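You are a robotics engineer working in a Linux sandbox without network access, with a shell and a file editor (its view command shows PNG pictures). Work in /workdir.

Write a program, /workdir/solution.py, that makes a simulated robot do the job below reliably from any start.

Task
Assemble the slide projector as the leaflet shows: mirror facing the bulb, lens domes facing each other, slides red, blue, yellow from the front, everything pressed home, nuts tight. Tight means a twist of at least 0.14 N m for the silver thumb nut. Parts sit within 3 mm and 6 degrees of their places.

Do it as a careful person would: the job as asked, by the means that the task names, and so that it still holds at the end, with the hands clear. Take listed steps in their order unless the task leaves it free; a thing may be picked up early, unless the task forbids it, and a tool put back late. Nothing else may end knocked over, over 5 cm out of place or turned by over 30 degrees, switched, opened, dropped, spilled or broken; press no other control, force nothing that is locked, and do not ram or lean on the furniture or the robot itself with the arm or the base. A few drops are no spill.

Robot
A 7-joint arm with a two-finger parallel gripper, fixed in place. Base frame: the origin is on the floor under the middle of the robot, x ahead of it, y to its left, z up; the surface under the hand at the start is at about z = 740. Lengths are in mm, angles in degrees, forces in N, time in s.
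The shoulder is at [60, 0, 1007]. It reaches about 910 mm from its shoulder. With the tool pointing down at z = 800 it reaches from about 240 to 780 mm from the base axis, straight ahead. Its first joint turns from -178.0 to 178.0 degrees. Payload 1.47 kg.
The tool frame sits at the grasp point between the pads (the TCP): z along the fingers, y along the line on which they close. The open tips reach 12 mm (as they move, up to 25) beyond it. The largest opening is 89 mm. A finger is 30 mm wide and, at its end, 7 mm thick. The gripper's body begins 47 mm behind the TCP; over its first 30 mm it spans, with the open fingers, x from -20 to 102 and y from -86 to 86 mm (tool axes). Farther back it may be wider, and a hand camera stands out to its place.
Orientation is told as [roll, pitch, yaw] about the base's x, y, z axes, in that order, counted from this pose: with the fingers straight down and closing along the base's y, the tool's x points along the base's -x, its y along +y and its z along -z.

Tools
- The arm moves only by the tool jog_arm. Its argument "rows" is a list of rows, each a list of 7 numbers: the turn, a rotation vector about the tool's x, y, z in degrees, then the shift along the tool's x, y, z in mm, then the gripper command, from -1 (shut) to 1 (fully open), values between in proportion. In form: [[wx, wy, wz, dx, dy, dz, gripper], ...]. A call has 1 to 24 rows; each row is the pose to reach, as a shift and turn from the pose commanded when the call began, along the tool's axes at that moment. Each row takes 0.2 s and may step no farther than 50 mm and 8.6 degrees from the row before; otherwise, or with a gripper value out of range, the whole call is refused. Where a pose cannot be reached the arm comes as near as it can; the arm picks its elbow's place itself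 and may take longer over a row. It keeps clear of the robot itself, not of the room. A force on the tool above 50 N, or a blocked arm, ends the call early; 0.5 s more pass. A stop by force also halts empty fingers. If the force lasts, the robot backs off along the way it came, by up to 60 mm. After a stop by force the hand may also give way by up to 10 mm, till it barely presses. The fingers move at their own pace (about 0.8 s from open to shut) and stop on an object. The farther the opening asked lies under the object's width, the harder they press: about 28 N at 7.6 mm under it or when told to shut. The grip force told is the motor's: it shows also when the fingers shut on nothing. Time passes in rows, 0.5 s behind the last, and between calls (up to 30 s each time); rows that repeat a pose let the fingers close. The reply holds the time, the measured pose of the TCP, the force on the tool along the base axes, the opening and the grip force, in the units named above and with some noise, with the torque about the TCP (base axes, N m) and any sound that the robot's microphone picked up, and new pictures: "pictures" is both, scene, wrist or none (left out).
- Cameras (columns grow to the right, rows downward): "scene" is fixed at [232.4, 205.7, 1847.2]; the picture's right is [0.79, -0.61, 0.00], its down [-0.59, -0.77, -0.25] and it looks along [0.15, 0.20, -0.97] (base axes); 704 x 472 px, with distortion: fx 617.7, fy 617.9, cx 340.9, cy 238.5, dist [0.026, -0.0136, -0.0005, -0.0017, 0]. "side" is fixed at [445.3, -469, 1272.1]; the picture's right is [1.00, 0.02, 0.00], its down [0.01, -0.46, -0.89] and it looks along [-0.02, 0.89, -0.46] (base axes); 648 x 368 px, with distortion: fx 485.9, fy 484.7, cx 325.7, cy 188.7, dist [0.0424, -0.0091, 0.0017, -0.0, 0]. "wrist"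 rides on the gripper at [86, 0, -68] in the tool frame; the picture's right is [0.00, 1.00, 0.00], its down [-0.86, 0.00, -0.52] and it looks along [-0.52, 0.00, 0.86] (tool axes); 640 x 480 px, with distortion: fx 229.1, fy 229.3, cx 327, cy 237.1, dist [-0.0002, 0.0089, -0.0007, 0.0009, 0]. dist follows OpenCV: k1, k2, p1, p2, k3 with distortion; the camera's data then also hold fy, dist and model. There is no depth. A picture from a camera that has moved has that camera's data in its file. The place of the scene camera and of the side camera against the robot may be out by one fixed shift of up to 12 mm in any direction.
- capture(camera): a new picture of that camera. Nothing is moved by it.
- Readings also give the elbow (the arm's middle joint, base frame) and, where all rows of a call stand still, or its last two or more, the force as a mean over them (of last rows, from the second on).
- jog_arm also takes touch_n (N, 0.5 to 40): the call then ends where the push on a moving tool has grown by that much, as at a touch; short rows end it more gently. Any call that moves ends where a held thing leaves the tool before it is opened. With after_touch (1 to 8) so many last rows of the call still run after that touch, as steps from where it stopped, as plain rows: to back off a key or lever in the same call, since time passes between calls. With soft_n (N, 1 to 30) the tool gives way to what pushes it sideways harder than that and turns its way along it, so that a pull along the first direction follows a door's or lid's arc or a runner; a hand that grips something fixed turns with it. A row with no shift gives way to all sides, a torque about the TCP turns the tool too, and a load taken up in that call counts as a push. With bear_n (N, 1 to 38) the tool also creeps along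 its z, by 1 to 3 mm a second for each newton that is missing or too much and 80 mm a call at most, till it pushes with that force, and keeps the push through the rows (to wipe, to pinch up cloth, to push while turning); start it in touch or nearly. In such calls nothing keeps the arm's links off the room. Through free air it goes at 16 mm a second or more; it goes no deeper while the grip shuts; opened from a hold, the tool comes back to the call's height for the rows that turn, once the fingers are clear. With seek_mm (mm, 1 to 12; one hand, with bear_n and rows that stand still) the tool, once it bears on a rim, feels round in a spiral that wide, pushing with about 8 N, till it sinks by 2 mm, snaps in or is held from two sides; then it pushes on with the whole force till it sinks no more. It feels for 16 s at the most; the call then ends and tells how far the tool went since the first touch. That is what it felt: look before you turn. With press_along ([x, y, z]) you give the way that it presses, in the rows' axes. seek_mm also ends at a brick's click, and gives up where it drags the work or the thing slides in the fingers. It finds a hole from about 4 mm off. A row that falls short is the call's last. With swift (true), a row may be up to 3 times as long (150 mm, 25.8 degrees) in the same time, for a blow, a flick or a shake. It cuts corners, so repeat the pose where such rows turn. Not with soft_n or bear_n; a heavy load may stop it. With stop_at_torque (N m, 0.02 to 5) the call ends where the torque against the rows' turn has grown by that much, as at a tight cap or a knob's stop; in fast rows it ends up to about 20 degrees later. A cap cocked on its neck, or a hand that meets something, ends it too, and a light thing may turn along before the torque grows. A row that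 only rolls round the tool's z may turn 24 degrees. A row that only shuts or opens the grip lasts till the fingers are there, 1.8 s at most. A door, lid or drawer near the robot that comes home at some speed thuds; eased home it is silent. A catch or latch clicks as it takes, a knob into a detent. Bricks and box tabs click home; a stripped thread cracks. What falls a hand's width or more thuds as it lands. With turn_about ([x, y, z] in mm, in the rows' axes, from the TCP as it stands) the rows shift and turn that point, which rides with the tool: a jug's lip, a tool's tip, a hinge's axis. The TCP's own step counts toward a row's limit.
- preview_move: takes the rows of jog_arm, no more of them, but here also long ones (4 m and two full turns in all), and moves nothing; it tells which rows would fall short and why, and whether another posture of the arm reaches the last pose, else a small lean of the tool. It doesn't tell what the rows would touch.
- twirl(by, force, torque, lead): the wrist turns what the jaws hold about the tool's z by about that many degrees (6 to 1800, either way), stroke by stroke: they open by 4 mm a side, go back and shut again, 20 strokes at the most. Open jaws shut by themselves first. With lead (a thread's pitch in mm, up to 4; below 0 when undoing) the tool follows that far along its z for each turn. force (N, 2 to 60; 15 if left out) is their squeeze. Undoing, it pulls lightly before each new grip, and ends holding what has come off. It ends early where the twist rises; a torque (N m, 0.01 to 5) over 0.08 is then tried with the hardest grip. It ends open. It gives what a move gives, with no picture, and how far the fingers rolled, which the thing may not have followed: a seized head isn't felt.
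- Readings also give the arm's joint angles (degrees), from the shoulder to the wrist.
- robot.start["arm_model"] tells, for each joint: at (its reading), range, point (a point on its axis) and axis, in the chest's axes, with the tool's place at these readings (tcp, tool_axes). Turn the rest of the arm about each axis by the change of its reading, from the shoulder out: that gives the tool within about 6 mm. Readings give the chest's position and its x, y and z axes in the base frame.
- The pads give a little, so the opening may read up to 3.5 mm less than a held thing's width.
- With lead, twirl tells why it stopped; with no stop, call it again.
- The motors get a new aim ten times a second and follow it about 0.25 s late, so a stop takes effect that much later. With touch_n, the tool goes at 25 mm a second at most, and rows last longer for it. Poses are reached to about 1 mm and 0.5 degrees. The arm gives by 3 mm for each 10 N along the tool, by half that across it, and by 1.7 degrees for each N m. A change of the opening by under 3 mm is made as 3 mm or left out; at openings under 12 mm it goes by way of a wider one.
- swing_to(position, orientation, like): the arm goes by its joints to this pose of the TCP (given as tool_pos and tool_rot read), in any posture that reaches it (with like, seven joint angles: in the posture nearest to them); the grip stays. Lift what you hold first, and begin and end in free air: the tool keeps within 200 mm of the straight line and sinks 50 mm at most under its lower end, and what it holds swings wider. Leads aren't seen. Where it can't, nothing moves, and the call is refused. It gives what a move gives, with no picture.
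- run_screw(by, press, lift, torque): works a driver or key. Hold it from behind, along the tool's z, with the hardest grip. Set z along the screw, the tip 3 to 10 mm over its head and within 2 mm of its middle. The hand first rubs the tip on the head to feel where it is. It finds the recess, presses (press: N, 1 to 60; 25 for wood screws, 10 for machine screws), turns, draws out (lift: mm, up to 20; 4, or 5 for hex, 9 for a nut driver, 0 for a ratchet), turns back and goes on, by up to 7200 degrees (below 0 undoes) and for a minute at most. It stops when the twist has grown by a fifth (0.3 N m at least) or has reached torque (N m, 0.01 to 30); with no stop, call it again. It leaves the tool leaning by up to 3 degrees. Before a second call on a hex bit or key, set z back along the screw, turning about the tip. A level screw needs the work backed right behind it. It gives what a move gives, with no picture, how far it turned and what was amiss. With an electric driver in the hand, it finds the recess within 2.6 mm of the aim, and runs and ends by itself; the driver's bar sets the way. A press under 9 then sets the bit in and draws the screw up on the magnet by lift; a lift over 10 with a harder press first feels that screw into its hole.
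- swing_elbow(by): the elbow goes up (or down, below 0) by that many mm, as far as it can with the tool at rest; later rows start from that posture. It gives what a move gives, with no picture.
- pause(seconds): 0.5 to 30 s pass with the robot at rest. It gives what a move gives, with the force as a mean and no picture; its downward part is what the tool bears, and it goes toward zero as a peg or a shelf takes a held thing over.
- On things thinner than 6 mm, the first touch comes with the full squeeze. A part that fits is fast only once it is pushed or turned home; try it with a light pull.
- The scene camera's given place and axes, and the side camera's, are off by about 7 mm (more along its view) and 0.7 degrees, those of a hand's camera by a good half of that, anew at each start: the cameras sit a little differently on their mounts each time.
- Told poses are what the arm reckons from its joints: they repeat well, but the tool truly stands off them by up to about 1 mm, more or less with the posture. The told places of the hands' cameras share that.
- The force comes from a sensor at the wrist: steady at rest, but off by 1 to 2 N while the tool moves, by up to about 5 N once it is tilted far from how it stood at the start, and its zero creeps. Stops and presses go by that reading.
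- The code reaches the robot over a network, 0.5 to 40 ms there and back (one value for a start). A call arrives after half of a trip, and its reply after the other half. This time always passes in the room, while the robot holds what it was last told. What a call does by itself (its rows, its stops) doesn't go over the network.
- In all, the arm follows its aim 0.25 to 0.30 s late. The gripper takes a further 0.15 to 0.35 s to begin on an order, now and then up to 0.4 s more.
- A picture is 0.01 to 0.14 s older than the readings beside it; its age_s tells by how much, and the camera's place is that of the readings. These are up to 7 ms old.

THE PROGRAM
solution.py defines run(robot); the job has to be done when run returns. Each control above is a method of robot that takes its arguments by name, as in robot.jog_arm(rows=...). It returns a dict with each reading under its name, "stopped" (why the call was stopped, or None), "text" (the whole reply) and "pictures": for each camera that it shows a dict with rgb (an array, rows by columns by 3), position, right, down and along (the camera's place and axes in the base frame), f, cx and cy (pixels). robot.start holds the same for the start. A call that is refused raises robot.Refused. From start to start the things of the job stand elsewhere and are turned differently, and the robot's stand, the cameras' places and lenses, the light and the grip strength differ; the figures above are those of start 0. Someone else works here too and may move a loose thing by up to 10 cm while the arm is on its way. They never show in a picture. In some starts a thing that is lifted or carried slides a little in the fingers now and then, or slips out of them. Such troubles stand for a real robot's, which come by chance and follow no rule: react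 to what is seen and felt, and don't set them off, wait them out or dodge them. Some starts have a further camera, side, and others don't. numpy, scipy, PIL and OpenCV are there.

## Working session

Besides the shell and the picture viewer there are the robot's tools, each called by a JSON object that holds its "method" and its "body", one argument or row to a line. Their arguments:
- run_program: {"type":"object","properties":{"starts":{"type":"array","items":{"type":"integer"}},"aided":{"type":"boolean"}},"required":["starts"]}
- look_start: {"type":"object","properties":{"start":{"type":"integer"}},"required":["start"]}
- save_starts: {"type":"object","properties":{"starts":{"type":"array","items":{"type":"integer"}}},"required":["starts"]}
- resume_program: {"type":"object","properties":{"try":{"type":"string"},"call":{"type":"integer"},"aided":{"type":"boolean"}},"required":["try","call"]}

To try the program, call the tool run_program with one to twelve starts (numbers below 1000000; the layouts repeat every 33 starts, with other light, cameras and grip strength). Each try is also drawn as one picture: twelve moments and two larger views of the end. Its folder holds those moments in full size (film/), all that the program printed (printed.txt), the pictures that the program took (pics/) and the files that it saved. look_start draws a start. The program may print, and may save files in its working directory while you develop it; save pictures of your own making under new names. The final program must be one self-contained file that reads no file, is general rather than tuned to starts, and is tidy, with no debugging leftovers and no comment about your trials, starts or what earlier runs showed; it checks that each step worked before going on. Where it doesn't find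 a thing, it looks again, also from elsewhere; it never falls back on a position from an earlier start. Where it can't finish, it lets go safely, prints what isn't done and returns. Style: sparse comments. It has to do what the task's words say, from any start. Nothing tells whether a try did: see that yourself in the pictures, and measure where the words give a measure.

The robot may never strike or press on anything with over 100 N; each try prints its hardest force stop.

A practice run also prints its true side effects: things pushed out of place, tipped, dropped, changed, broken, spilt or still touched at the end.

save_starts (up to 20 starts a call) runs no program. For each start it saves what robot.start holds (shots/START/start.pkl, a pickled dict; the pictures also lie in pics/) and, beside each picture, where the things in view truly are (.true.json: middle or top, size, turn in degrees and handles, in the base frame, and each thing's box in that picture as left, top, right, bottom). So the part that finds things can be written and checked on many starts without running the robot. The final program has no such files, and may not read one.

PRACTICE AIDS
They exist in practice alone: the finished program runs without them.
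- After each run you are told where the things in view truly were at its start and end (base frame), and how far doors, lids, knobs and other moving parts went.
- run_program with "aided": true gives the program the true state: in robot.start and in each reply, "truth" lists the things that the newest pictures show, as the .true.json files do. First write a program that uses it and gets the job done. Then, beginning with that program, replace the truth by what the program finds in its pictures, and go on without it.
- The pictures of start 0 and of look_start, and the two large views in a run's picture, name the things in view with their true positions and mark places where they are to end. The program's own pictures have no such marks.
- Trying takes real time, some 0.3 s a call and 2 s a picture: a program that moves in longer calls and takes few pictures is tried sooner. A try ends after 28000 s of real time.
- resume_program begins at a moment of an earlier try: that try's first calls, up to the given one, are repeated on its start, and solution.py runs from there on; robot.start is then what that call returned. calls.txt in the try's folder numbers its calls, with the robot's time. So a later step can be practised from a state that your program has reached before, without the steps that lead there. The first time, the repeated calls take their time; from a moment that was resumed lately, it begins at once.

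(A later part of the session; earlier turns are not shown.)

{"method": "run_program", "body": {
  "starts": [2,21]
}}

```text
start 2: the program ran to its end; ended at 36 s after 11 calls; force stops 0; side effects: none; picture: runs/008_start2/film.png
truly, at the start (base frame, mm): projector bed middle [556.0, 467.0, 788.0], turned 165.0 degrees; black-framed mirror middle [231.0, 671.0, 779.0], turned -46.0 degrees; condenser lens middle [199.0, 705.0, 779.0], turned -46.0 degrees; condenser lens middle [268.0, 633.0, 779.0], turned -46.0 degrees; green heat filter middle [300.0, 599.0, 779.0], turned -46.0 degrees; red lamp house middle [266.0, 808.0, 797.0], turned 43.0 degrees; cream slide carrier middle [714.0, 311.0, 770.0], turned -45.0 degrees; red glass slide middle [643.0, 191.0, 774.0], turned -45.0 degrees; blue glass slide middle [672.0, 163.0, 774.0], turned -45.0 degrees; yellow glass slide middle [615.0, 219.0, 774.0], turned -45.0 degrees; black lens barrel middle [858.0, 328.0, 765.0], turned -42.0 degrees; brass strap middle [742.0, 205.0, 761.0], turned -45.0 degrees; projector bulb middle [333.0, 565.0, 780.0], turned -46.0 degrees; black chimney cowl middle [370.0, 604.0, 759.0], turned 51.0 degrees; cream tilt knob middle [829.0, 97.0, 754.0], turned -161.0 degrees; silver thumb nut middle [730.0, 119.0, 755.0], turned 62.0 degrees
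truly, at the end (base frame, mm): projector bed middle [556.0, 467.0, 788.0], turned 165.0 degrees; black-framed mirror middle [231.0, 671.0, 779.0], turned -46.0 degrees; condenser lens middle [199.0, 705.0, 779.0], turned -46.0 degrees; condenser lens middle [268.0, 633.0, 779.0], turned -46.0 degrees; green heat filter middle [300.0, 599.0, 779.0], turned -46.0 degrees; red lamp house middle [266.0, 808.0, 797.0], turned 43.0 degrees; cream slide carrier middle [714.0, 311.0, 770.0], turned -45.0 degrees; red glass slide middle [643.0, 191.0, 774.0], turned -45.0 degrees; blue glass slide middle [672.0, 163.0, 774.0], turned -45.0 degrees; yellow glass slide middle [615.0, 219.0, 774.0], turned -45.0 degrees; black lens barrel middle [858.0, 328.0, 765.0], turned -42.0 degrees; brass strap middle [742.0, 205.0, 761.0], turned -45.0 degrees; projector bulb middle [333.0, 565.0, 780.0], turned -46.0 degrees; black chimney cowl middle [370.0, 604.0, 759.0], turned 51.0 degrees; cream tilt knob middle [829.0, 97.0, 754.0], turned -161.0 degrees; silver thumb nut middle [730.0, 119.0, 755.0], turned 62.0 degrees
az 45.39978301922744 [83. 95. 76.]
A0 None [-0.5 -0.2  0.8] [ 13.  -6.  -0. 135.  -0.  15.   0.] [ 33.  -6. -20. 136.  -6.  15.   4.] 8.2
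A1 None [0.3 0.7 0.6] [ 45.  -6.  -0. 135.  -0.  15.   0.] [ 48.  -6.  -3. 135.  -0.  15.   0.] 10.5
A2 None [ 0.6  0.8 -0.3] [ 77.  -6.  -0. 135.  -0.  15.   0.] [ 71.  -5.   7. 135.   0.  15.  -0.] 13.5
B0 None [0.5 0.2 0.6] [ 87.  26.  -0.  83.   0.  71. -90.] [ 75.  27.  16.  83.  -7.  71. -86.] 17.4
B1 None [ 0.2 -0.7  0.9] [ 59.  26.  -0.  83.   0.  71. -90.] [ 56.  26.   4.  84.  -2.  70. -89.] 19.6
B2 None [-1.1 -0.5 -0.2] [ 31.  26.  -0.  83.   0.  71. -90.] [ 36.  26.  -5.  84.   2.  70. -91.] 22.4
C0 None [-0.5 -0.1  0.7] [ 3. 26. -0. 83.  0. 71. 90.] [ 37.  33. -46.  83.  24.  74.  76.] 29.9
C1 None [0.1 0.9 0.1] [37. 26. -0. 83.  0. 71. 90.] [ 63.  30. -34.  83.  17.  73.  80.] 32.5
C2 None [0.2 0.2 0.7] [67. 26. -0. 83.  0. 71. 90.] [ 85.  28. -23.  83.  11.  72.  83.] 35.8

start 21: the program ran to its end; ended at 35 s after 11 calls; force stops 0; side effects: none; picture: runs/008_start21/film.png
truly, at the start (base frame, mm): projector bed middle [363.0, 416.0, 788.0], turned -29.0 degrees; black-framed mirror middle [29.0, 650.0, 779.0], turned -50.0 degrees; condenser lens middle [-1.0, 686.0, 779.0], turned -50.0 degrees; condenser lens middle [64.0, 610.0, 779.0], turned -50.0 degrees; green heat filter middle [94.0, 574.0, 779.0], turned -50.0 degrees; red lamp house middle [189.0, 776.0, 797.0], turned -119.0 degrees; cream slide carrier middle [571.0, 311.0, 770.0], turned -45.0 degrees; red glass slide middle [500.0, 192.0, 774.0], turned -45.0 degrees; blue glass slide middle [528.0, 163.0, 774.0], turned -45.0 degrees; yellow glass slide middle [472.0, 220.0, 774.0], turned -45.0 degrees; black lens barrel middle [697.0, 358.0, 765.0], turned -57.0 degrees; brass strap middle [599.0, 205.0, 761.0], turned -45.0 degrees; projector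 bulb middle [125.0, 539.0, 780.0], turned -50.0 degrees; black chimney cowl middle [304.0, 674.0, 756.0], turned -107.0 degrees; cream tilt knob middle [722.0, 164.0, 758.0], turned -27.0 degrees; silver thumb nut middle [570.0, 113.0, 755.0], turned -45.0 degrees
truly, at the end (base frame, mm): projector bed middle [363.0, 416.0, 788.0], turned -29.0 degrees; black-framed mirror middle [29.0, 650.0, 779.0], turned -50.0 degrees; condenser lens middle [-1.0, 686.0, 779.0], turned -50.0 degrees; condenser lens middle [64.0, 610.0, 779.0], turned -50.0 degrees; green heat filter middle [94.0, 574.0, 779.0], turned -50.0 degrees; red lamp house middle [189.0, 776.0, 797.0], turned -119.0 degrees; cream slide carrier middle [571.0, 311.0, 770.0], turned -45.0 degrees; red glass slide middle [500.0, 192.0, 774.0], turned -45.0 degrees; blue glass slide middle [528.0, 163.0, 774.0], turned -45.0 degrees; yellow glass slide middle [472.0, 220.0, 774.0], turned -45.0 degrees; black lens barrel middle [697.0, 358.0, 765.0], turned -57.0 degrees; brass strap middle [599.0, 205.0, 761.0], turned -45.0 degrees; projector bulb middle [125.0, 539.0, 780.0], turned -50.0 degrees; black chimney cowl middle [304.0, 674.0, 756.0], turned -107.0 degrees; cream tilt knob middle [722.0, 164.0, 758.0], turned -27.0 degrees; silver thumb nut middle [570.0, 113.0, 755.0], turned -45.0 degrees
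az 52.36452822920805 [74. 88. 73.]
A0 None [ 0.6 -0.3  0.4] [ 20.  -6.  -0. 135.  -0.  15.   0.] [ 49.  -6. -29. 135.  -9.  15.   6.] 7.2
A1 None [-0.6 -0.   0.5] [ 52.  -6.  -0. 135.  -0.  15.   0.] [ 64.  -6. -12. 136.  -4.  15.   3.] 10.3
A2 None [-0.1  0.8 -0.3] [ 84.  -6.  -0. 135.  -0.  15.   0.] [ 78.  -6.   7. 135.   1.  15.  -0.] 12.7
B0 None [0.6 0.1 0.3] [ 94.  26.  -0.  84.  -0.  71. -90.] [ 80.  27.  19.  84.  -9.  71. -85.] 16.7
B1 None [ 1.  -0.3  0. ] [ 66.  26.  -0.  84.  -0.  71. -90.] [ 62.  26.   5.  84.  -2.  71. -89.] 19.0
B2 None [-1.1 -0.1 -0.1] [ 38.  26.  -0.  84.  -0.  71. -90.] [ 42.  26.  -4.  84.   2.  70. -91.] 21.6
C0 None [-0.6 -0.8  0.7] [10. 26. -0. 84. -0. 71. 90.] [ 43.  33. -45.  83.  24.  74.  76.] 29.1
C1 None [-0.3  0.5 -0.9] [44. 26. -0. 84. -0. 71. 90.] [ 69.  30. -33.  83.  16.  72.  80.] 31.7
C2 None [-0.   0.1 -0.3] [74. 26. -0. 84. -0. 71. 90.] [ 92.  28. -24.  83.  11.  71.  83.] 34.8
```

```bash
cd /workdir && ls -la . src dev runs && wc -l src/*.py dev/*.py && cat src/a_geom.py
```

```text
.:
total 64
drwxr-xr-x  8 agent agent  4096 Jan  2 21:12 .
drwxr-xr-x 22 root  root   4096 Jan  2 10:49 ..
drwxr-xr-x  2 agent agent  4096 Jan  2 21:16 dev
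drwxr-xr-x  2 agent agent  4096 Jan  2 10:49 pics
drwxr-xr-x  9 agent agent  4096 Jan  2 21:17 runs
drwxr-xr-x 42 agent agent  4096 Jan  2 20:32 shots
-rw-r--r--  1 agent agent 29668 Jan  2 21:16 solution.py
drwxr-xr-x  2 agent agent  4096 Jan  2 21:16 src
drwxr-xr-x  3 agent agent  4096 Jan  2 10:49 start0

dev:
total 88
drwxr-xr-x 2 agent agent  4096 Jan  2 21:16 .
drwxr-xr-x 8 agent agent  4096 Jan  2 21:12 ..
-rw-r--r-- 1 agent agent  1890 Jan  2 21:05 ba.py
-rw-r--r-- 1 agent agent   214 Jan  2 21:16 build.py
-rw-r--r-- 1 agent agent 16256 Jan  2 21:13 dim.pkl
-rw-r--r-- 1 agent agent  5125 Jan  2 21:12 dimfit.py
-rw-r--r-- 1 agent agent   709 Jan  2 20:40 geo.py
-rw-r--r-- 1 agent agent   176 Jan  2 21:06 he0.npy
-rw-r--r-- 1 agent agent  1948 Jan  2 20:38 kin.py
-rw-r--r-- 1 agent agent  1853 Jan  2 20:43 lib0.py
-rw-r--r-- 1 agent agent  2117 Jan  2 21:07 m0.py
-rw-r--r-- 1 agent agent  4746 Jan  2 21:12 models_p.py
-rw-r--r-- 1 agent agent   614 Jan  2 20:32 mont.py
-rw-r--r-- 1 agent agent   376 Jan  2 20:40 show.py
-rw-r--r-- 1 agent agent  1679 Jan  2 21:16 t_survey.py
-rw-r--r-- 1 agent agent   314 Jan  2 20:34 tr.py
-rw-r--r-- 1 agent agent   952 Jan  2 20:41 view.py

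runs:
total 36
drwxr-xr-x 9 agent agent 4096 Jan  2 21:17 .
drwxr-xr-x 8 agent agent 4096 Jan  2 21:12 ..
drwxr-xr-x 4 agent agent 4096 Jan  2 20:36 003_start0
drwxr-xr-x 4 agent agent 4096 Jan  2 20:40 004_start0
drwxr-xr-x 4 agent agent 4096 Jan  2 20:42 005_start0
drwxr-xr-x 4 agent agent 4096 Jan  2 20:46 006_start0
drwxr-xr-x 4 agent agent 4096 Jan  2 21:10 007_start0
drwxr-xr-x 4 agent agent 4096 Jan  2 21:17 008_start2
drwxr-xr-x 4 agent agent 4096 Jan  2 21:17 008_start21

src:
total 48
drwxr-xr-x 2 agent agent 4096 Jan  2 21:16 .
drwxr-xr-x 8 agent agent 4096 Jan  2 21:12 ..
-rw-r--r-- 1 agent agent 9438 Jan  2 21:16 a_geom.py
-rw-r--r-- 1 agent agent 4995 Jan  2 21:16 b_models.py
-rw-r--r-- 1 agent agent 8347 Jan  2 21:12 c_view.py
-rw-r--r-- 1 agent agent 5207 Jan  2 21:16 e_arm.py
  238 src/a_geom.py
  103 src/b_models.py
  179 src/c_view.py
  133 src/e_arm.py
   37 dev/ba.py
    5 dev/build.py
   73 dev/dimfit.py
   15 dev/geo.py
   42 dev/kin.py
   43 dev/lib0.py
   34 dev/m0.py
   55 dev/models_p.py
   12 dev/mont.py
    7 dev/show.py
   32 dev/t_survey.py
    9 dev/tr.py
   19 dev/view.py
 1036 total
"""Assembles the slide projector.

Every part has a solid model that is fitted to the hand camera's pictures.
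Grips are chosen by reach and clearance, and each part is pushed home by feel.
Lengths are in mm, angles in degrees, forces in N.
"""
import itertools
from functools import cached_property, lru_cache

import cv2
import numpy as np
from scipy.spatial.transform import Rotation

X, Y, Z = np.eye(3)
norm = np.linalg.norm


# ---------------------------------------------------------------- poses

def rot(axis, angle):
    return cv2.Rodrigues(np.asarray(axis, float) * np.radians(angle))[0]


def rotvec(R):
    return Rotation.from_matrix(R).as_rotvec(degrees=True)


def pose(p=(0, 0, 0), R=None):
    T = np.eye(4)
    T[:3, 3] = p
    if R is not None:
        T[:3, :3] = R
    return T


def inv(T):
    return pose(-T[:3, :3].T @ T[:3, 3], T[:3, :3].T)


def apply(T, points):
    return np.asarray(points, float) @ T[:3, :3].T + T[:3, 3]


def shifted(T, by):
    return pose(T[:3, 3] + by, T[:3, :3])


def turned(T, R, about):
    return pose(about + R @ (T[:3, 3] - about), R @ T[:3, :3])


def unit(v):
    return v / np.maximum(norm(v, axis=-1, keepdims=True), 1e-9)


def heading(v):
    return np.degrees(np.arctan2(v[1], v[0]))


def wrap(angle):
    return (angle + 180) % 360 - 180


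def angle_between(a, b):
    return np.degrees(np.arccos(np.clip(unit(a) @ unit(b), -1, 1)))


def aligning(a, b):
    """The smallest rotation that takes direction a to direction b."""
    return rot(unit(np.cross(a, b)), angle_between(a, b))


def orthonormal(M):
    u, _, v = np.linalg.svd(M)
    return u @ v


# ---------------------------------------------------------------- solid models

# Colour of a top face, and how much darker and brighter the material may look.
MATERIALS = {
    'table': ((78, 97, 81), 0.45, 1.4),
    'wood': ((165, 143, 106), 0.45, 1.3),
    'rack': ((135, 104, 70), 0.4, 1.25),
    'iron': ((66, 74, 70), 0.25, 1.35),
    'black': ((43, 42, 41), 0.15, 1.7),
    'steel': ((160, 160, 157), 0.5, 1.7),
    'cream': ((180, 170, 141), 0.55, 1.3),
    'brass': ((128, 94, 32), 0.4, 2.0),
    'maroon': ((90, 40, 35), 0.45, 1.4),
    'green': ((47, 108, 70), 0.45, 1.4),
    'red': ((142, 42, 32), 0.45, 1.4),
    'blue': ((48, 74, 130), 0.4, 1.4),
    'yellow': ((175, 138, 36), 0.5, 1.35),
    'paper': ((140, 137, 126), 0.55, 1.5),
    'glass': ((128, 129, 112), 0.55, 1.3),
    'hole': ((46, 35, 22), 0.1, 2.0),
}
MATERIAL = {name: i for i, name in enumerate(MATERIALS)}
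COLOURS = np.array([m[0] for m in MATERIALS.values()], float)


def solid(material, x, y, z, axis=-1, edges=True):
    """A box, or the cylinder along `axis` inside it. A lone number is a half size."""
    span = np.array([sorted(s) if np.ndim(s) else (-s, s) for s in (x, y, z)], float)
    return span.mean(1), np.diff(span)[:, 0] / 2, axis, MATERIAL[material], edges


def rod(material, radius, z, x=0, y=0, edges=True):
    return solid(material, (x - radius, x + radius), (y - radius, y + radius), z, 2, edges)


def spread(half, step):
    n = max(1, int(round(2 * half / step)))
    return ((np.arange(n) + 0.5) / n * 2 - 1) * half


class Shape:
    def __init__(self, solids, step=3.0):
        self.centre, self.half, self.axis, self.material, self.crisp = map(np.array, zip(*solids))
        self.step = step
        self.round = np.flatnonzero(self.axis >= 0)
        self.radial = 1 - np.eye(3)[self.axis[self.round]]
        self.radius = (self.half[self.round] * self.radial).max(1, initial=0)
        low, high = (self.centre - self.half).min(0), (self.centre + self.half).max(0)
        self.middle, self.size = (low + high) / 2, high - low
        self.reach = norm(self.size) / 2

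    def depths(self, points):
        """Signed distance of each point from each solid."""
        rel = points[:, None] - self.centre
        q = np.abs(rel) - self.half
        out = norm(np.maximum(q, 0), axis=2) + np.minimum(q.max(2), 0)
        if len(self.round):
            side = norm(rel[:, self.round] * self.radial, axis=2) - self.radius
            end = (q[:, self.round] * (1 - self.radial)).sum(2)
            out[:, self.round] = (np.hypot(np.maximum(side, 0), np.maximum(end, 0))
                                  + np.minimum(np.maximum(side, end), 0))
        return out

    def cast(self, origin, rays):
        """Where rays from one origin first hit: ray parameter, material and normal."""
        rel = origin - self.centre
        slope = 1 / np.where(np.abs(rays) < 1e-9, 1e-9, rays)
        near, far = 0, np.inf
        for k in range(3):
            mid = -slope[:, k, None] * rel[:, k]
            half = np.abs(slope[:, k, None]) * self.half[:, k]
            near, far = np.maximum(near, mid - half), np.minimum(far, mid + half)
        if len(self.round):
            flat = rel[self.round] * self.radial
            a, b = rays ** 2 @ self.radial.T + 1e-12, rays @ flat.T
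            disc = b * b - a * ((flat ** 2).sum(1) - self.radius ** 2)
            root = np.where(disc > 0, np.sqrt(np.abs(disc)), -np.inf)
            near[:, self.round] = np.maximum(near[:, self.round], (-b - root) / a)
            far[:, self.round] = np.minimum(far[:, self.round], (root - b) / a)
        near[near >= far] = np.inf
        i = near.argmin(1)
        t = near[np.arange(len(rays)), i]
        local = (rel[i] + np.minimum(t, 1e3)[:, None] * rays) / self.half[i]
        face = np.eye(3)[np.abs(local).argmax(1)]
        mantle = (self.axis[i] >= 0) & (np.abs(local[np.arange(len(i)), self.axis[i]]) < 0.999)
        face[mantle] = 1 - np.eye(3)[self.axis[i][mantle]]
        return t, self.material[i], unit(face * local)

    def rim(self, i, step):
        n = max(8, int(2 * np.pi * self.half[i, self.axis[i] - 1] / step))
        angles = np.arange(n) * 2 * np.pi / n
        return np.roll(np.c_[0 * angles, np.cos(angles), np.sin(angles)], self.axis[i], 1)

    @cached_property
    def creases(self):
        """Points on the outer edges: place, tangent, outward direction and solid."""
        rows = []
        for i in np.flatnonzero(self.crisp):
            c, h, axes = self.centre[i], self.half[i], np.eye(3)
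            if self.axis[i] >= 0:
                for end, out in itertools.product((-1, 1), self.rim(i, self.step)):
                    along = end * axes[self.axis[i]]
                    rows.append((c + h * (along + out), along, out, i))
                continue
            for k, s, t in itertools.product(range(3), (-1, 1), (-1, 1)):
                a, b = s * axes[k - 1], t * axes[k - 2]
                if h[k] > 0.5:
                    rows += [(c + h * (a + b) + u * axes[k], a, b, i)
                             for u in spread(h[k], max(self.step, h[k] / 25))]
        P, A, B, owner = map(np.array, zip(*rows))
        keep = np.ones(len(P), bool)
        for s, t in ((1, 1), (1, -1), (-1, 1)):
            keep &= self.depths(P + 0.02 * (s * A + t * B)).min(1) > 0
        return P[keep], np.cross(A, B)[keep], (A + B)[keep], owner[keep]

    def edges(self, eye):
        """The creases, and the cylinders' outlines as seen from `eye`."""
        rows = [self.creases]
        for i, radial, r in zip(self.round, self.radial, self.radius):
            to_eye = (eye - self.centre[i]) * radial
            along = 1 - radial
            length = self.half[i] @ along
            if self.crisp[i] and length > 1 and norm(to_eye) > r:
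                u = spread(length, self.step)[:, None]
                for side in (-1, 1):
                    out = rot(along, side * np.degrees(np.arccos(r / norm(to_eye)))) @ unit(to_eye)
                    rows.append((self.centre[i] + r * out + u * along, along + 0 * u, out + 0 * u,
                                 np.full(len(u), i)))
        return [np.concatenate(column) for column in zip(*rows)]

    @cached_property
    def patches(self):
        """Points spread over what shows from outside: place, normal and material."""
        rng, rows = np.random.default_rng(0), []
        for direction in unit(rng.normal(size=(120, 3))):
            eye = self.middle + 6 * self.reach * direction
            rays = self.middle + rng.uniform(-0.5, 0.5, (12, 3)) * self.size - eye
            t, material, normal = self.cast(eye, rays)
            hit = np.isfinite(t)
            rows.append((eye + t[hit, None] * rays[hit], normal[hit], material[hit]))
        columns = [np.concatenate(column) for column in zip(*rows)]
        order = rng.permutation(len(columns[0]))
        return [column[order] for column in columns]

    @cached_property
    def skin(self):
        """Points all over the outer surface, for clearance checks."""
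        step, rows = max(3.0, self.step), []
        for i, (c, h) in enumerate(zip(self.centre, self.half)):
            ticks = [np.linspace(-s, s, int(2 * s / step) + 2) for s in h]
            for k in range(3) if self.axis[i] < 0 else [self.axis[i]]:
                grid = np.meshgrid(*[t[[0, -1]] if j == k else t for j, t in enumerate(ticks)])
                rows.append(c + np.stack(grid, -1).reshape(-1, 3))
            if self.axis[i] >= 0:
                along = np.eye(3)[self.axis[i]]
                rows += [c + h * self.rim(i, step) + u * along for u in ticks[self.axis[i]]]
        points = np.concatenate(rows)
        depth = np.concatenate([self.depths(p).min(1) for p in np.array_split(points, 20)])
        return points[np.abs(depth) < 0.01]
```

```bash
cd /workdir && cat src/b_models.py src/c_view.py
```

```text
def capped(make, z):
    """A dark upright solid with a bright top."""
    return [make('iron', (z[0], z[1] - 0.6)), make('steel', (z[1] - 0.6, z[1]))]


def channels(material, x, y, gap, span, z):
    """Two upright U profiles around (x, y) that take a plate 2 * gap thick and 2 * span wide."""
    solids = []
    for side in (-1, 1):
        end = y + side * span
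        solids.append(solid(material, (x - gap - 2.85, x + gap + 2.85), (end, end + side * 2.85), z))
        solids += [solid(material, (x + s * gap, x + s * (gap + 2.85)), (end - side * 4.3, end), z)
                   for s in (-1, 1)]
    return solids


MIRROR_X, REAR_LENS_X, FILTER_X, FRONT_LENS_X = -139, -69, -41, -13
SOCKET_X, GATE_X, STUD_X, STUD_Y, PIN_X, PIN_Y = -104, 28, 93.9, 37, 140, -49
PLATE_RACKS = [(x, -85, 9) for x in (-95, -45, 5, 55)]
SLIDE_RACKS = [(x, -90, 9) for x in (-100, -60, -20)]
STRAP_RACK = (0, -10, 17)
SLIDE_PITCH = 58


def bed_shape():
    solids = [solid('iron', 159.6, 67.8, (0, 18)), solid('black', (-151, -0.8), 35.5, (18, 23)),
              rod('cream', 11.4, (23, 39), SOCKET_X), rod('hole', 6.6, (39, 39.05), SOCKET_X),
              rod('brass', 6.8, (18, 23.5), PIN_X, PIN_Y), rod('steel', 2.6, (23.5, 34.7), PIN_X, PIN_Y),
              solid('iron', (80, 108), 28, (18, 28), edges=False)]
    for x in (MIRROR_X, REAR_LENS_X, FILTER_X, FRONT_LENS_X):
        solids += channels('black', x, 0, 4.4, 28.4, (23, 51.3))
        solids += channels('steel', x, 0, 4.4, 28.4, (51.3, 51.9))
    for s in (-1, 1):
        solids += capped(lambda m, z: solid(m, (GATE_X + s * 8.5, GATE_X + s * 11.3), 39.7, z), (18, 30.8))
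        solids += capped(lambda m, z: solid(m, (GATE_X - 8.5, GATE_X + 8.5), (s * 30.7, s * 33.5), z), (18, 25.3))
        solids += capped(lambda m, z: rod(m, 6.4, z, STUD_X, s * STUD_Y), (18, 77.2))
        solids.append(rod('steel', 2.9, (77.2, 95.8), STUD_X, s * STUD_Y))
        solids += [solid('iron', (80, 108), (s * y, s * 28), (y + 21, y + 28), edges=False) for y in (7, 14, 21, 27)]
    return Shape(solids)


def optics_board_shape():
    solids = [solid('wood', 124.7, 134.7, (0, 9)), rod('rack', 11.4, (9, 22.5), 102, -85)]
    for x, y, _ in PLATE_RACKS:
        solids += channels('rack', x, y, 5, 29, (9, 23))
    return Shape(solids, 4)


def slides_board_shape():
    solids = [solid('wood', 124.7, 134.7, (0, 9)), solid('rack', (15.5, 44.5), (76, 104), (9, 18), edges=False)]
    solids += channels('rack', -95, 45, 9, 31, (9, 20))
    solids += [solid('rack', 19.8, (y - 3.8, y + 3.8), (9, 17)) for y in (-30, 10)]
    for x, y, _ in SLIDE_RACKS:
        solids += channels('rack', x, y, 2, 25.8, (9, 22.5))
    return Shape(solids, 4)


def plate_shape(material, faces, dome=()):
    """A framed glass standing on the origin; its mirror side or dome looks along +x."""
    solids = [solid(material, 3.8, 27.8, (0, 59.8))]
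    solids += [solid('glass', (s * 3.8, s * 3.85), 22, (8.4, 52.4), 0) for s in faces]
    solids += [solid('glass', (x - 2, x), r, (30 - r, 30 + r), 0, edges=False) for x, r in dome]
    return Shape(solids, 2)


def slide_shape(material):
    windows = [solid('glass', (s * 1.4, s * 1.45), 17, (13, 37), edges=False) for s in (-1, 1)]
    return Shape([solid(material, 1.4, 24.8, (0, 50))] + windows, 2)


def carrier_shape():
    solids = [solid('cream', 7.9, 29.7, (0, 13.5)), solid('cream', 7.9, 88.8, (13.5, 17))]
    for y in (-SLIDE_PITCH, 0, SLIDE_PITCH):
        solids += channels('cream', 0, y, 2.1, 25.5, (17, 43))
    return Shape(solids)


SHAPES = {
    'bed': bed_shape(),
    'optics board': optics_board_shape(),
    'slides board': slides_board_shape(),
    'leaflet': Shape([solid('paper', (0, 2), 205, (0, 293))], 8),
    'bulb': Shape([rod('brass', 6, (0, 11.5)), rod('brass', 9, (11.5, 17.5)), rod('cream', 11.6, (17.5, 46.5)),
                   rod('blue', 11.6, (46.5, 53)), rod('blue', 7, (53, 57), edges=False)], 1.5),
    'knob': Shape([rod('cream', 13.2, (0, 17.4))], 1.5),
    'mirror': plate_shape('black', (1,)),
    'lens': plate_shape('brass', (-1, 1), ((5.85, 19), (7.85, 14), (9.85, 7))),
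    'filter': plate_shape('green', (-1, 1)),
    'house': Shape([solid('maroon', 77, 38.1, (0, 76.6)), rod('maroon', 16.9, (76.6, 93.5), -28),
                    rod('steel', 16.9, (93.5, 94.6), -28)]),
    'cowl': Shape([rod('black', 20.4, (0, 16)), rod('black', 12, (16, 20), edges=False)], 1.5),
    'barrel': Shape([rod('steel', 23.4, (-34, -22.4)), rod('black', 20.7, (-22.4, 6.3)),
                     rod('black', 25.1, (6.3, 34))], 2),
    'strap': Shape([solid('brass', 10.9, 45.9, (0, 7.9))]
                   + [rod('hole', 3.6, z, 0, y) for y in (-STUD_Y, STUD_Y) for z in ((7.9, 7.95), (-0.05, 0))], 1.5),
    'nut': Shape([rod('steel', 10.6, (0, 12)), rod('hole', 3.2, (12, 12.05)), rod('hole', 3.2, (-0.05, 0))], 1.2),
    'carrier': carrier_shape(),
    'red slide': slide_shape('red'),
    'blue slide': slide_shape('blue'),
    'yellow slide': slide_shape('yellow'),
}


# ---------------------------------------------------------------- pictures

def tip_length(width):
    """How far the finger tips reach beyond the TCP at an opening."""
    return np.sqrt(55 ** 2 - (width / 2 - 9) ** 2) - 30


@lru_cache(None)
def hand_shape(width):
    h, tip = width / 2, tip_length(width)
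    solids = [solid('black', 25, 52, (-90, -47)), solid('black', 38, 52, (-190, -90)),
              solid('black', (-57, -25), 22, (-120, -78))]
    for s in (-1, 1):
        solids += [solid('black', 15, (s * h, s * (h + 7)), (tip - 39, tip)),
                   solid('black', 8, (s * (h + 7), s * (h + 13)), (tip - 39, tip - 7)),
                   solid('black', 15, (s * h, s * (h + 17)), (tip - 70, tip - 39)),
                   solid('black', 10, (s * (h + 10), s * (h + 30)), (tip - 70, tip - 48)),
                   solid('black', 10, (s * (h + 10), s * (h + 42)), (tip - 88, tip - 60))]
    return Shape(solids)


class Body:
    def __init__(self, name, shape, T=None):
        self.name, self.shape, self.T = name, shape, T

    @property
    def middle(self):
        return apply(self.T, self.shape.middle)

    def at(self, T):
        return Body(self.name, self.shape, T)


def to_lab(rgb):
    lab = cv2.cvtColor(np.clip(rgb / 255, 0, 1).astype(np.float32).reshape(-1, 1, 3), cv2.COLOR_RGB2Lab)
    return lab.reshape(rgb.shape) * np.float32([1, 1.3, 1.3])


def sample(image, uv):
    flat = uv.reshape(-1, 2).astype(np.float32)
    padded = np.resize(flat, (len(flat) // 1024 + 1, 1024, 2))
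    values = cv2.remap(image, padded, None, cv2.INTER_LINEAR, borderMode=cv2.BORDER_REPLICATE)
    return values.reshape(-1, *image.shape[2:])[:len(flat)].reshape(uv.shape[:-1] + image.shape[2:])


class Camera:
    """What is learnt about a camera: its offset from the told place, and its colour gain."""

    def __init__(self):
        self.offset = np.eye(4)
        self.gain = np.ones(3)


class View:
    def __init__(self, picture, camera, tool=None, width=0):
        self.rgb, self.camera, self.tool = picture['rgb'], camera, tool
        axes = np.array([picture['right'], picture['down'], picture['along']]).T
        self.told = pose(picture['position'], orthonormal(axes))
        self.slack = np.eye(4)
        self.focal = np.array([picture['f'], picture.get('fy', picture['f'])])
        self.centre = np.array([picture['cx'], picture['cy']])
        self.dist = np.array(picture.get('dist', np.zeros(5)), float)
        self.hand = None if tool is None else Body('hand', hand_shape(round(width)), tool)

    @property
    def T(self):
        return self.told @ self.camera.offset @ self.slack

    @property
    def eye(self):
        return self.T[:3, 3]

    @cached_property
    def lab(self):
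        return cv2.GaussianBlur(to_lab(self.rgb), (0, 0), 0.6)

    def project(self, points):
        local = apply(inv(self.T), points)
        depth = np.maximum(local[..., 2], 1)
        x, y = np.clip(local[..., 0] / depth, -3, 3), np.clip(local[..., 1] / depth, -3, 3)
        k1, k2, p1, p2 = self.dist[:4]
        r2 = x * x + y * y
        scale = 1 + r2 * (k1 + r2 * k2) + 2 * (p1 * y + p2 * x)
        return np.stack([x * scale + p2 * r2, y * scale + p1 * r2], -1) * self.focal + self.centre, depth

    def rays(self, uv):
        flat = ((np.asarray(uv, float) - self.centre) / self.focal).reshape(-1, 1, 2)
        xy = cv2.undistortPoints(flat, np.eye(3), self.dist)[:, 0]
        return np.c_[xy, np.ones(len(xy))] @ self.T[:3, :3].T

    def on_plane(self, uv, z):
        rays = self.rays(uv)
        return self.eye + rays * ((z - self.eye[2]) / np.minimum(rays[:, 2], -1e-3))[:, None]

    @cached_property
    def clear(self):
        """1 where the picture is not covered by the hand."""
        h, w = self.rgb.shape[:2]
        mask = np.zeros((h, w), np.uint8)
        if self.hand is not None:
            corners = np.array(list(itertools.product((-1, 1), repeat=3)))
            for c, half in zip(self.hand.shape.centre, self.hand.shape.half):
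                if c[2] > -90:
                    uv = self.project(apply(self.tool, c + corners * half))[0]
                    cv2.fillConvexPoly(mask, cv2.convexHull(np.int32(np.round(uv))), 1)
            mask = cv2.dilate(mask, np.ones((7, 7), np.uint8))
        mask[:4] = mask[-4:] = mask[:, :4] = mask[:, -4:] = 1
        return np.float32(1 - mask)

    def trace(self, targets, bodies, floor):
        """Casts rays at the targets: share of the way to the first hit, its material and shade."""
        rays = targets - self.eye
        t = np.where(rays[:, 2] < 0, (floor - 0.5 - self.eye[2]) / np.minimum(rays[:, 2], -1e-6), 1e6)
        material, up = np.full(len(rays), MATERIAL['table']), np.ones(len(rays))
        directions = unit(rays)
        for body in bodies:
            to_body = body.middle - self.eye
            along = directions @ to_body
            near = np.flatnonzero(to_body @ to_body - along * np.abs(along) < body.shape.reach ** 2)
            if len(near):
                hit, m, normal = body.shape.cast(apply(inv(body.T), self.eye), rays[near] @ body.T[:3, :3])
                first = hit < t[near]
                i = near[first]
                t[i], material[i], up[i] = hit[first], m[first], normal[first] @ body.T[2, :3]
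        return t, material, 0.68 + 0.32 * np.clip(up, -0.5, 1)


class Outline:
    """The edges of a body that show in a view, with the colours due on either side."""

    def __init__(self, body, view, others, floor):
        self.view = view
        P, tangent, out, owner = body.shape.edges(apply(inv(body.T), view.eye))
        R, scene = body.T[:3, :3], [body, *others]
        world = apply(body.T, P)
        uv, depth = view.project(world)
        across = np.cross(tangent @ R.T, unit(world - view.eye))
        keep = np.flatnonzero((sample(view.clear, uv) > 0.99) & (depth > 25) & (norm(across, axis=1) > 0.2))
        keep = keep[view.trace(world[keep] + 0.05 * out[keep] @ R.T, scene, floor - 3)[0] > 1 - 1.0 / depth[keep]]
        self.points, self.tangent, self.owner = P[keep], tangent[keep], owner[keep]
        step = unit(across[keep]) * (depth[keep] / view.focal[0])[:, None]
        self.sides, colours = [], []
        for side in (-1, 1):
            _, material, shade = view.trace(world[keep] + side * 1.2 * step, scene, floor)
            self.sides.append(material)
            colours.append(COLOURS[material] * shade[:, None] * view.camera.gain)
        self.step = step @ R
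        self.change = to_lab(colours[1]) - to_lab(colours[0]) if len(keep) else np.zeros((0, 3))

    def locate(self, T):
        """Image places of the edge points, and the normals there."""
        view = self.view
        uv, _ = view.project(apply(T, self.points))
        along = unit(view.project(apply(T, self.points + 0.3 * self.tangent))[0] - uv)
        normal = along[:, ::-1] * (1, -1)
        side = ((view.project(apply(T, self.points + self.step))[0] - uv) * normal).sum(1)
        return uv, normal * np.where(side < 0, -1, 1)[:, None]

    def measure(self, T, reach):
        """For each edge point: normal, distance in pixels to the picture's edge, and weight."""
        uv, normal = self.locate(T)
        offsets = np.arange(-reach - 1.5, reach + 1.6, 0.5)
        line = uv[:, None] + offsets[:, None] * normal[:, None]
        aside = normal[:, None, ::-1] * (1, -1)
        profile = sum(sample(self.view.lab, line + k * aside) for k in (-1, 0, 1)) / 3
        slope = profile[:, 2:] - profile[:, :-2]
        size = norm(slope, axis=2)
        signed = np.einsum('nkc,nc->nk', slope, unit(self.change))
        distinct = (self.sides[0] != self.sides[1]) & (norm(self.change, axis=1) > 8)
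        response = np.where(distinct[:, None], size * np.clip(0.4 + signed / (size + 1e-6), 0, 1), 0.7 * size)
        mid, before, after = response[:, 1:-1], response[:, :-2], response[:, 2:]
        peaks = np.sqrt(mid) * ((mid >= before) & (mid > after)) * np.exp(-(offsets[2:-2] / reach) ** 2)
        n, k = np.arange(len(uv)), peaks.argmax(1)
        curve = np.minimum(before[n, k] + after[n, k] - 2 * mid[n, k], -1e-6)
        miss = offsets[2:-2][k] + np.clip(0.25 * (before[n, k] - after[n, k]) / curve, -0.25, 0.25)
        strength = mid[n, k] * (peaks[n, k] > 0)
        return normal, miss, strength ** 2 / (strength ** 2 + 9)
```

```bash
cd /workdir && cat src/e_arm.py dev/t_survey.py dev/build.py dev/tr.py dev/mont.py
```

```text
# ---------------------------------------------------------------- the arm

DOWN = np.diag([-1.0, 1, -1])
FULL_OPENING = 88.8
MAX_STRETCH = 645


def reading_pose(reading):
    return pose(reading['tool_pos'], Rotation.from_euler('xyz', reading['tool_rot'], degrees=True).as_matrix() @ DOWN)


def between(A, B, share):
    turn = rotvec(B[:3, :3] @ A[:3, :3].T)
    return pose(A[:3, 3] + share * (B[:3, 3] - A[:3, 3]), rot(turn, share) @ A[:3, :3])


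def line(A, B, step=40.0, turn=7.5):
    """Evenly spaced poses after A up to B."""
    n = max(norm(B[:3, 3] - A[:3, 3]) / step, norm(rotvec(B[:3, :3] @ A[:3, :3].T)) / turn)
    n = max(1, int(np.ceil(n)))
    return [between(A, B, k / n) for k in range(1, n + 1)]


class Kinematics:
    def __init__(self, start):
        model = start['arm_model']
        chest = pose(start['chest position'], np.array(start['chest axes']).T)
        self.zero, self.limits = np.array(model['at']), np.array(model['range'])
        self.points, self.axes = apply(chest, model['point']), unit(np.array(model['axis']) @ chest[:3, :3].T)
        self.tool = chest @ pose(model['tcp'], orthonormal(np.array(model['tool_axes']).T))
        self.shoulder = self.points[1]

    def forward(self, q):
        """The tool's pose, and a point and the axis of each joint."""
        R, t = np.eye(3), np.zeros(3)
        points, axes = np.empty((7, 3)), np.empty((7, 3))
        for i, angle in enumerate(q - self.zero):
            points[i], axes[i] = R @ self.points[i] + t, R @ self.axes[i]
            R = R @ rot(self.axes[i], angle)
            t = points[i] - R @ self.points[i]
        return pose(t, R) @ self.tool, points, axes

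    def bearing(self, point):
        return heading(point - self.shoulder)

    def stretch(self, T):
        """The least distance from shoulder to wrist with the tool at T."""
        rel = T[:3, 3] - 247 * T[:3, 2] - self.shoulder
        along = rel @ T[:3, 2]
        return np.hypot(along, np.sqrt(max(rel @ rel - along ** 2, 0)) - 76)

    def solve(self, T, seed=None):
        """Joint angles for a tool pose, elbow up and clear of the limits, or None."""
        if self.stretch(T) > MAX_STRETCH:
            return None
        if seed is None:
            bearing = self.bearing(T[:3, 3])
            upright = aligning(T[:3, 2], -Z) @ T[:3, 0]
            seed = [bearing, 30, 0, 95, 0, 50, np.clip(wrap(bearing - heading(upright)), -160, 160)]
        q = np.array(seed, float)
        low, high = self.limits[:, 0] + 6, self.limits[:, 1] - 6
        low[3] = 28
        for i in range(40):
            now, points, axes = self.forward(q)
            turn = cv2.Rodrigues(T[:3, :3] @ now[:3, :3].T)[0][:, 0]
            error = np.r_[T[:3, 3] - now[:3, 3], 200 * turn]
            if norm(error) < 0.5 and i > 6:
                return q
            J = np.vstack([np.cross(axes, now[:3, 3] - points).T, 200 * axes.T])
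            inverse = J.T @ np.linalg.inv(J @ J.T + 30 * np.eye(6))
            wish = -q * [0, 0, 0.4, 0, 0.1, 0, 0] * (i < 6)
            step = np.degrees(inverse @ error) + wish - inverse @ J @ wish
            q = np.clip(q + step * min(1, 25 / max(np.abs(step).max(), 1e-9)), low, high)
        return None


class Arm:
    def __init__(self, robot):
        self.robot, self.reading = robot, robot.start
        self.kin = Kinematics(robot.start)
        self.opening = FULL_OPENING

    @property
    def T(self):
        return reading_pose(self.reading)

    @property
    def joints(self):
        return np.array(self.reading['joint angles'])

    @property
    def width(self):
        return self.reading['grip_width']

    @property
    def force(self):
        return np.array(self.reading['contact_force'])

    def call(self, name, **arguments):
        self.reading = getattr(self.robot, name)(**arguments)
        return self.reading['stopped']

    def follow(self, path, **options):
        """Runs through closely spaced tool poses. Returns why it was stopped, if it was."""
        path = list(path)
        while path:
            here, rows, last = self.T, [], np.zeros(6)
            grip = float(np.clip(2 * self.opening / FULL_OPENING - 1, -1, 1))
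            while path and len(rows) < 24 and norm(last[:3]) < 120:
                rel = inv(here) @ path[0]
                step = np.r_[rotvec(rel[:3, :3]), rel[:3, 3]] - last
                excess = max(norm(step[:3]) / 8.4, norm(step[3:]) / 49)
                last = last + step / (1 if excess <= 1 else np.ceil(excess))
                rows.append([*map(float, last), grip])
                if excess <= 1:
                    path.pop(0)
            stopped = self.call('jog_arm', rows=rows, **options)
            if stopped:
                return stopped
        return None

    def move(self, T, step=40.0, **options):
        return self.follow(line(self.T, T, step), **options)

    def grip(self, opening):
        self.opening = opening
        return self.follow([self.T])

    def swing(self, T, like):
        angles = Rotation.from_matrix(T[:3, :3] @ DOWN).as_euler('xyz', degrees=True)
        return self.call('swing_to', position=T[:3, 3].tolist(), orientation=angles.tolist(), like=like.tolist())


import pickle
def table_colour(rgb):
    px=cv2.blur(rgb,(5,5))[::4,::4].reshape(-1,3).astype(float)
    green=px[:,1]/(px[:,0]+px[:,2]+30)
    return np.median(px[green>np.quantile(green,0.85)],0)
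def run(robot):
    arm=Arm(robot); kin=arm.kin; shots=[]
    sc=View(robot.start['pictures']['scene'],Camera())
    c=table_colour(sc.rgb); px=cv2.blur(sc.rgb,(5,5)).astype(float)
    m=norm(unit(px)-unit(c),axis=2)<0.04
    uv=np.argwhere(m)[::20,::-1]; pts=sc.on_plane(uv,740); pts=pts[norm(pts[:,:2]-kin.shoulder[:2],axis=1)<900]
    az=kin.bearing(np.median(pts,0)); print('az',az,c)
    def go(T,tag):
        q=kin.solve(T)
        if q is None: print(tag,'no ik'); return
        q0=arm.joints; n=int(np.abs(q-q0).max()/3)+2
        dense=[kin.forward(q0+(q-q0)*k/n)[0] for k in range(1,n+1)]
        path=[]; last=arm.T
        for k,P in enumerate(dense[:-1]):
            N=dense[k+1]
            if norm(N[:3,3]-last[:3,3])>45 or norm(rotvec(N[:3,:3]@last[:3,:3].T))>8: path.append(P); last=P
        st=arm.follow(path+[T,T],pictures='wrist')
        print(tag,st,np.round(arm.T[:3,3]-T[:3,3],1),np.round(q),np.round(arm.joints),arm.reading['t'])
        shots.append(dict(tag=tag,pic=arm.reading['pictures']['wrist'],T=arm.T,w=arm.width))
    def at(a,r,z,tilt,spin):
        return pose(kin.shoulder*[1,1,0]+r*rot(Z,a)@X+z*Z,rot(Z,a)@rot(Y,-tilt)@rot(Z,spin)@DOWN)
    for k,d in enumerate((-32,0,32)): go(at(az+d,540,985,35,180),f'A{k}')
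    for k,d in enumerate((42,14,-14)): go(at(az+d,600,960,0,-90),f'B{k}')
    go(at(az-42,600,960,0,90),'C0')
    go(at(az-8,600,960,0,90),'C1')
    go(at(az+22,600,960,0,90),'C2')
    pickle.dump(shots,open('shots.pkl','wb'))
import sys,glob
files=sorted(glob.glob('/workdir/src/*.py'))
s=''.join(open(f).read() for f in files)
for extra in sys.argv[1:]: s+='\n\n'+open(extra).read()
open('/workdir/solution.py','w').write(s.rstrip()+'\n')
import json,glob
def truth(i):
    out={}
    for c in ['scene','side','wrist']:
        try: t=json.load(open(f'/workdir/shots/{i}/pics/000_{c}.true.json'))
        except Exception: continue
        for x in t['things']:
            out.setdefault((x['name'],tuple(x['centre'])),x)
    return list(out.values())
import sys
from PIL import Image, ImageDraw
def mont(files,out,cols=2,labels=None,scale=1):
    ims=[Image.open(f).convert('RGB') if isinstance(f,str) else f for f in files]
    if scale!=1: ims=[i.resize((int(i.width*scale),int(i.height*scale)),Image.LANCZOS) for i in ims]
    w=max(i.width for i in ims);h=max(i.height for i in ims)
    rows=(len(ims)+cols-1)//cols
    M=Image.new('RGB',(w*cols,h*rows))
    for k,i in enumerate(ims):
        M.paste(i,((k%cols)*w,(k//cols)*h))
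        ImageDraw.Draw(M).text(((k%cols)*w+3,(k//cols)*h+3),str(labels[k]) if labels else str(k),fill=(255,255,0))
    M.save(out)
```

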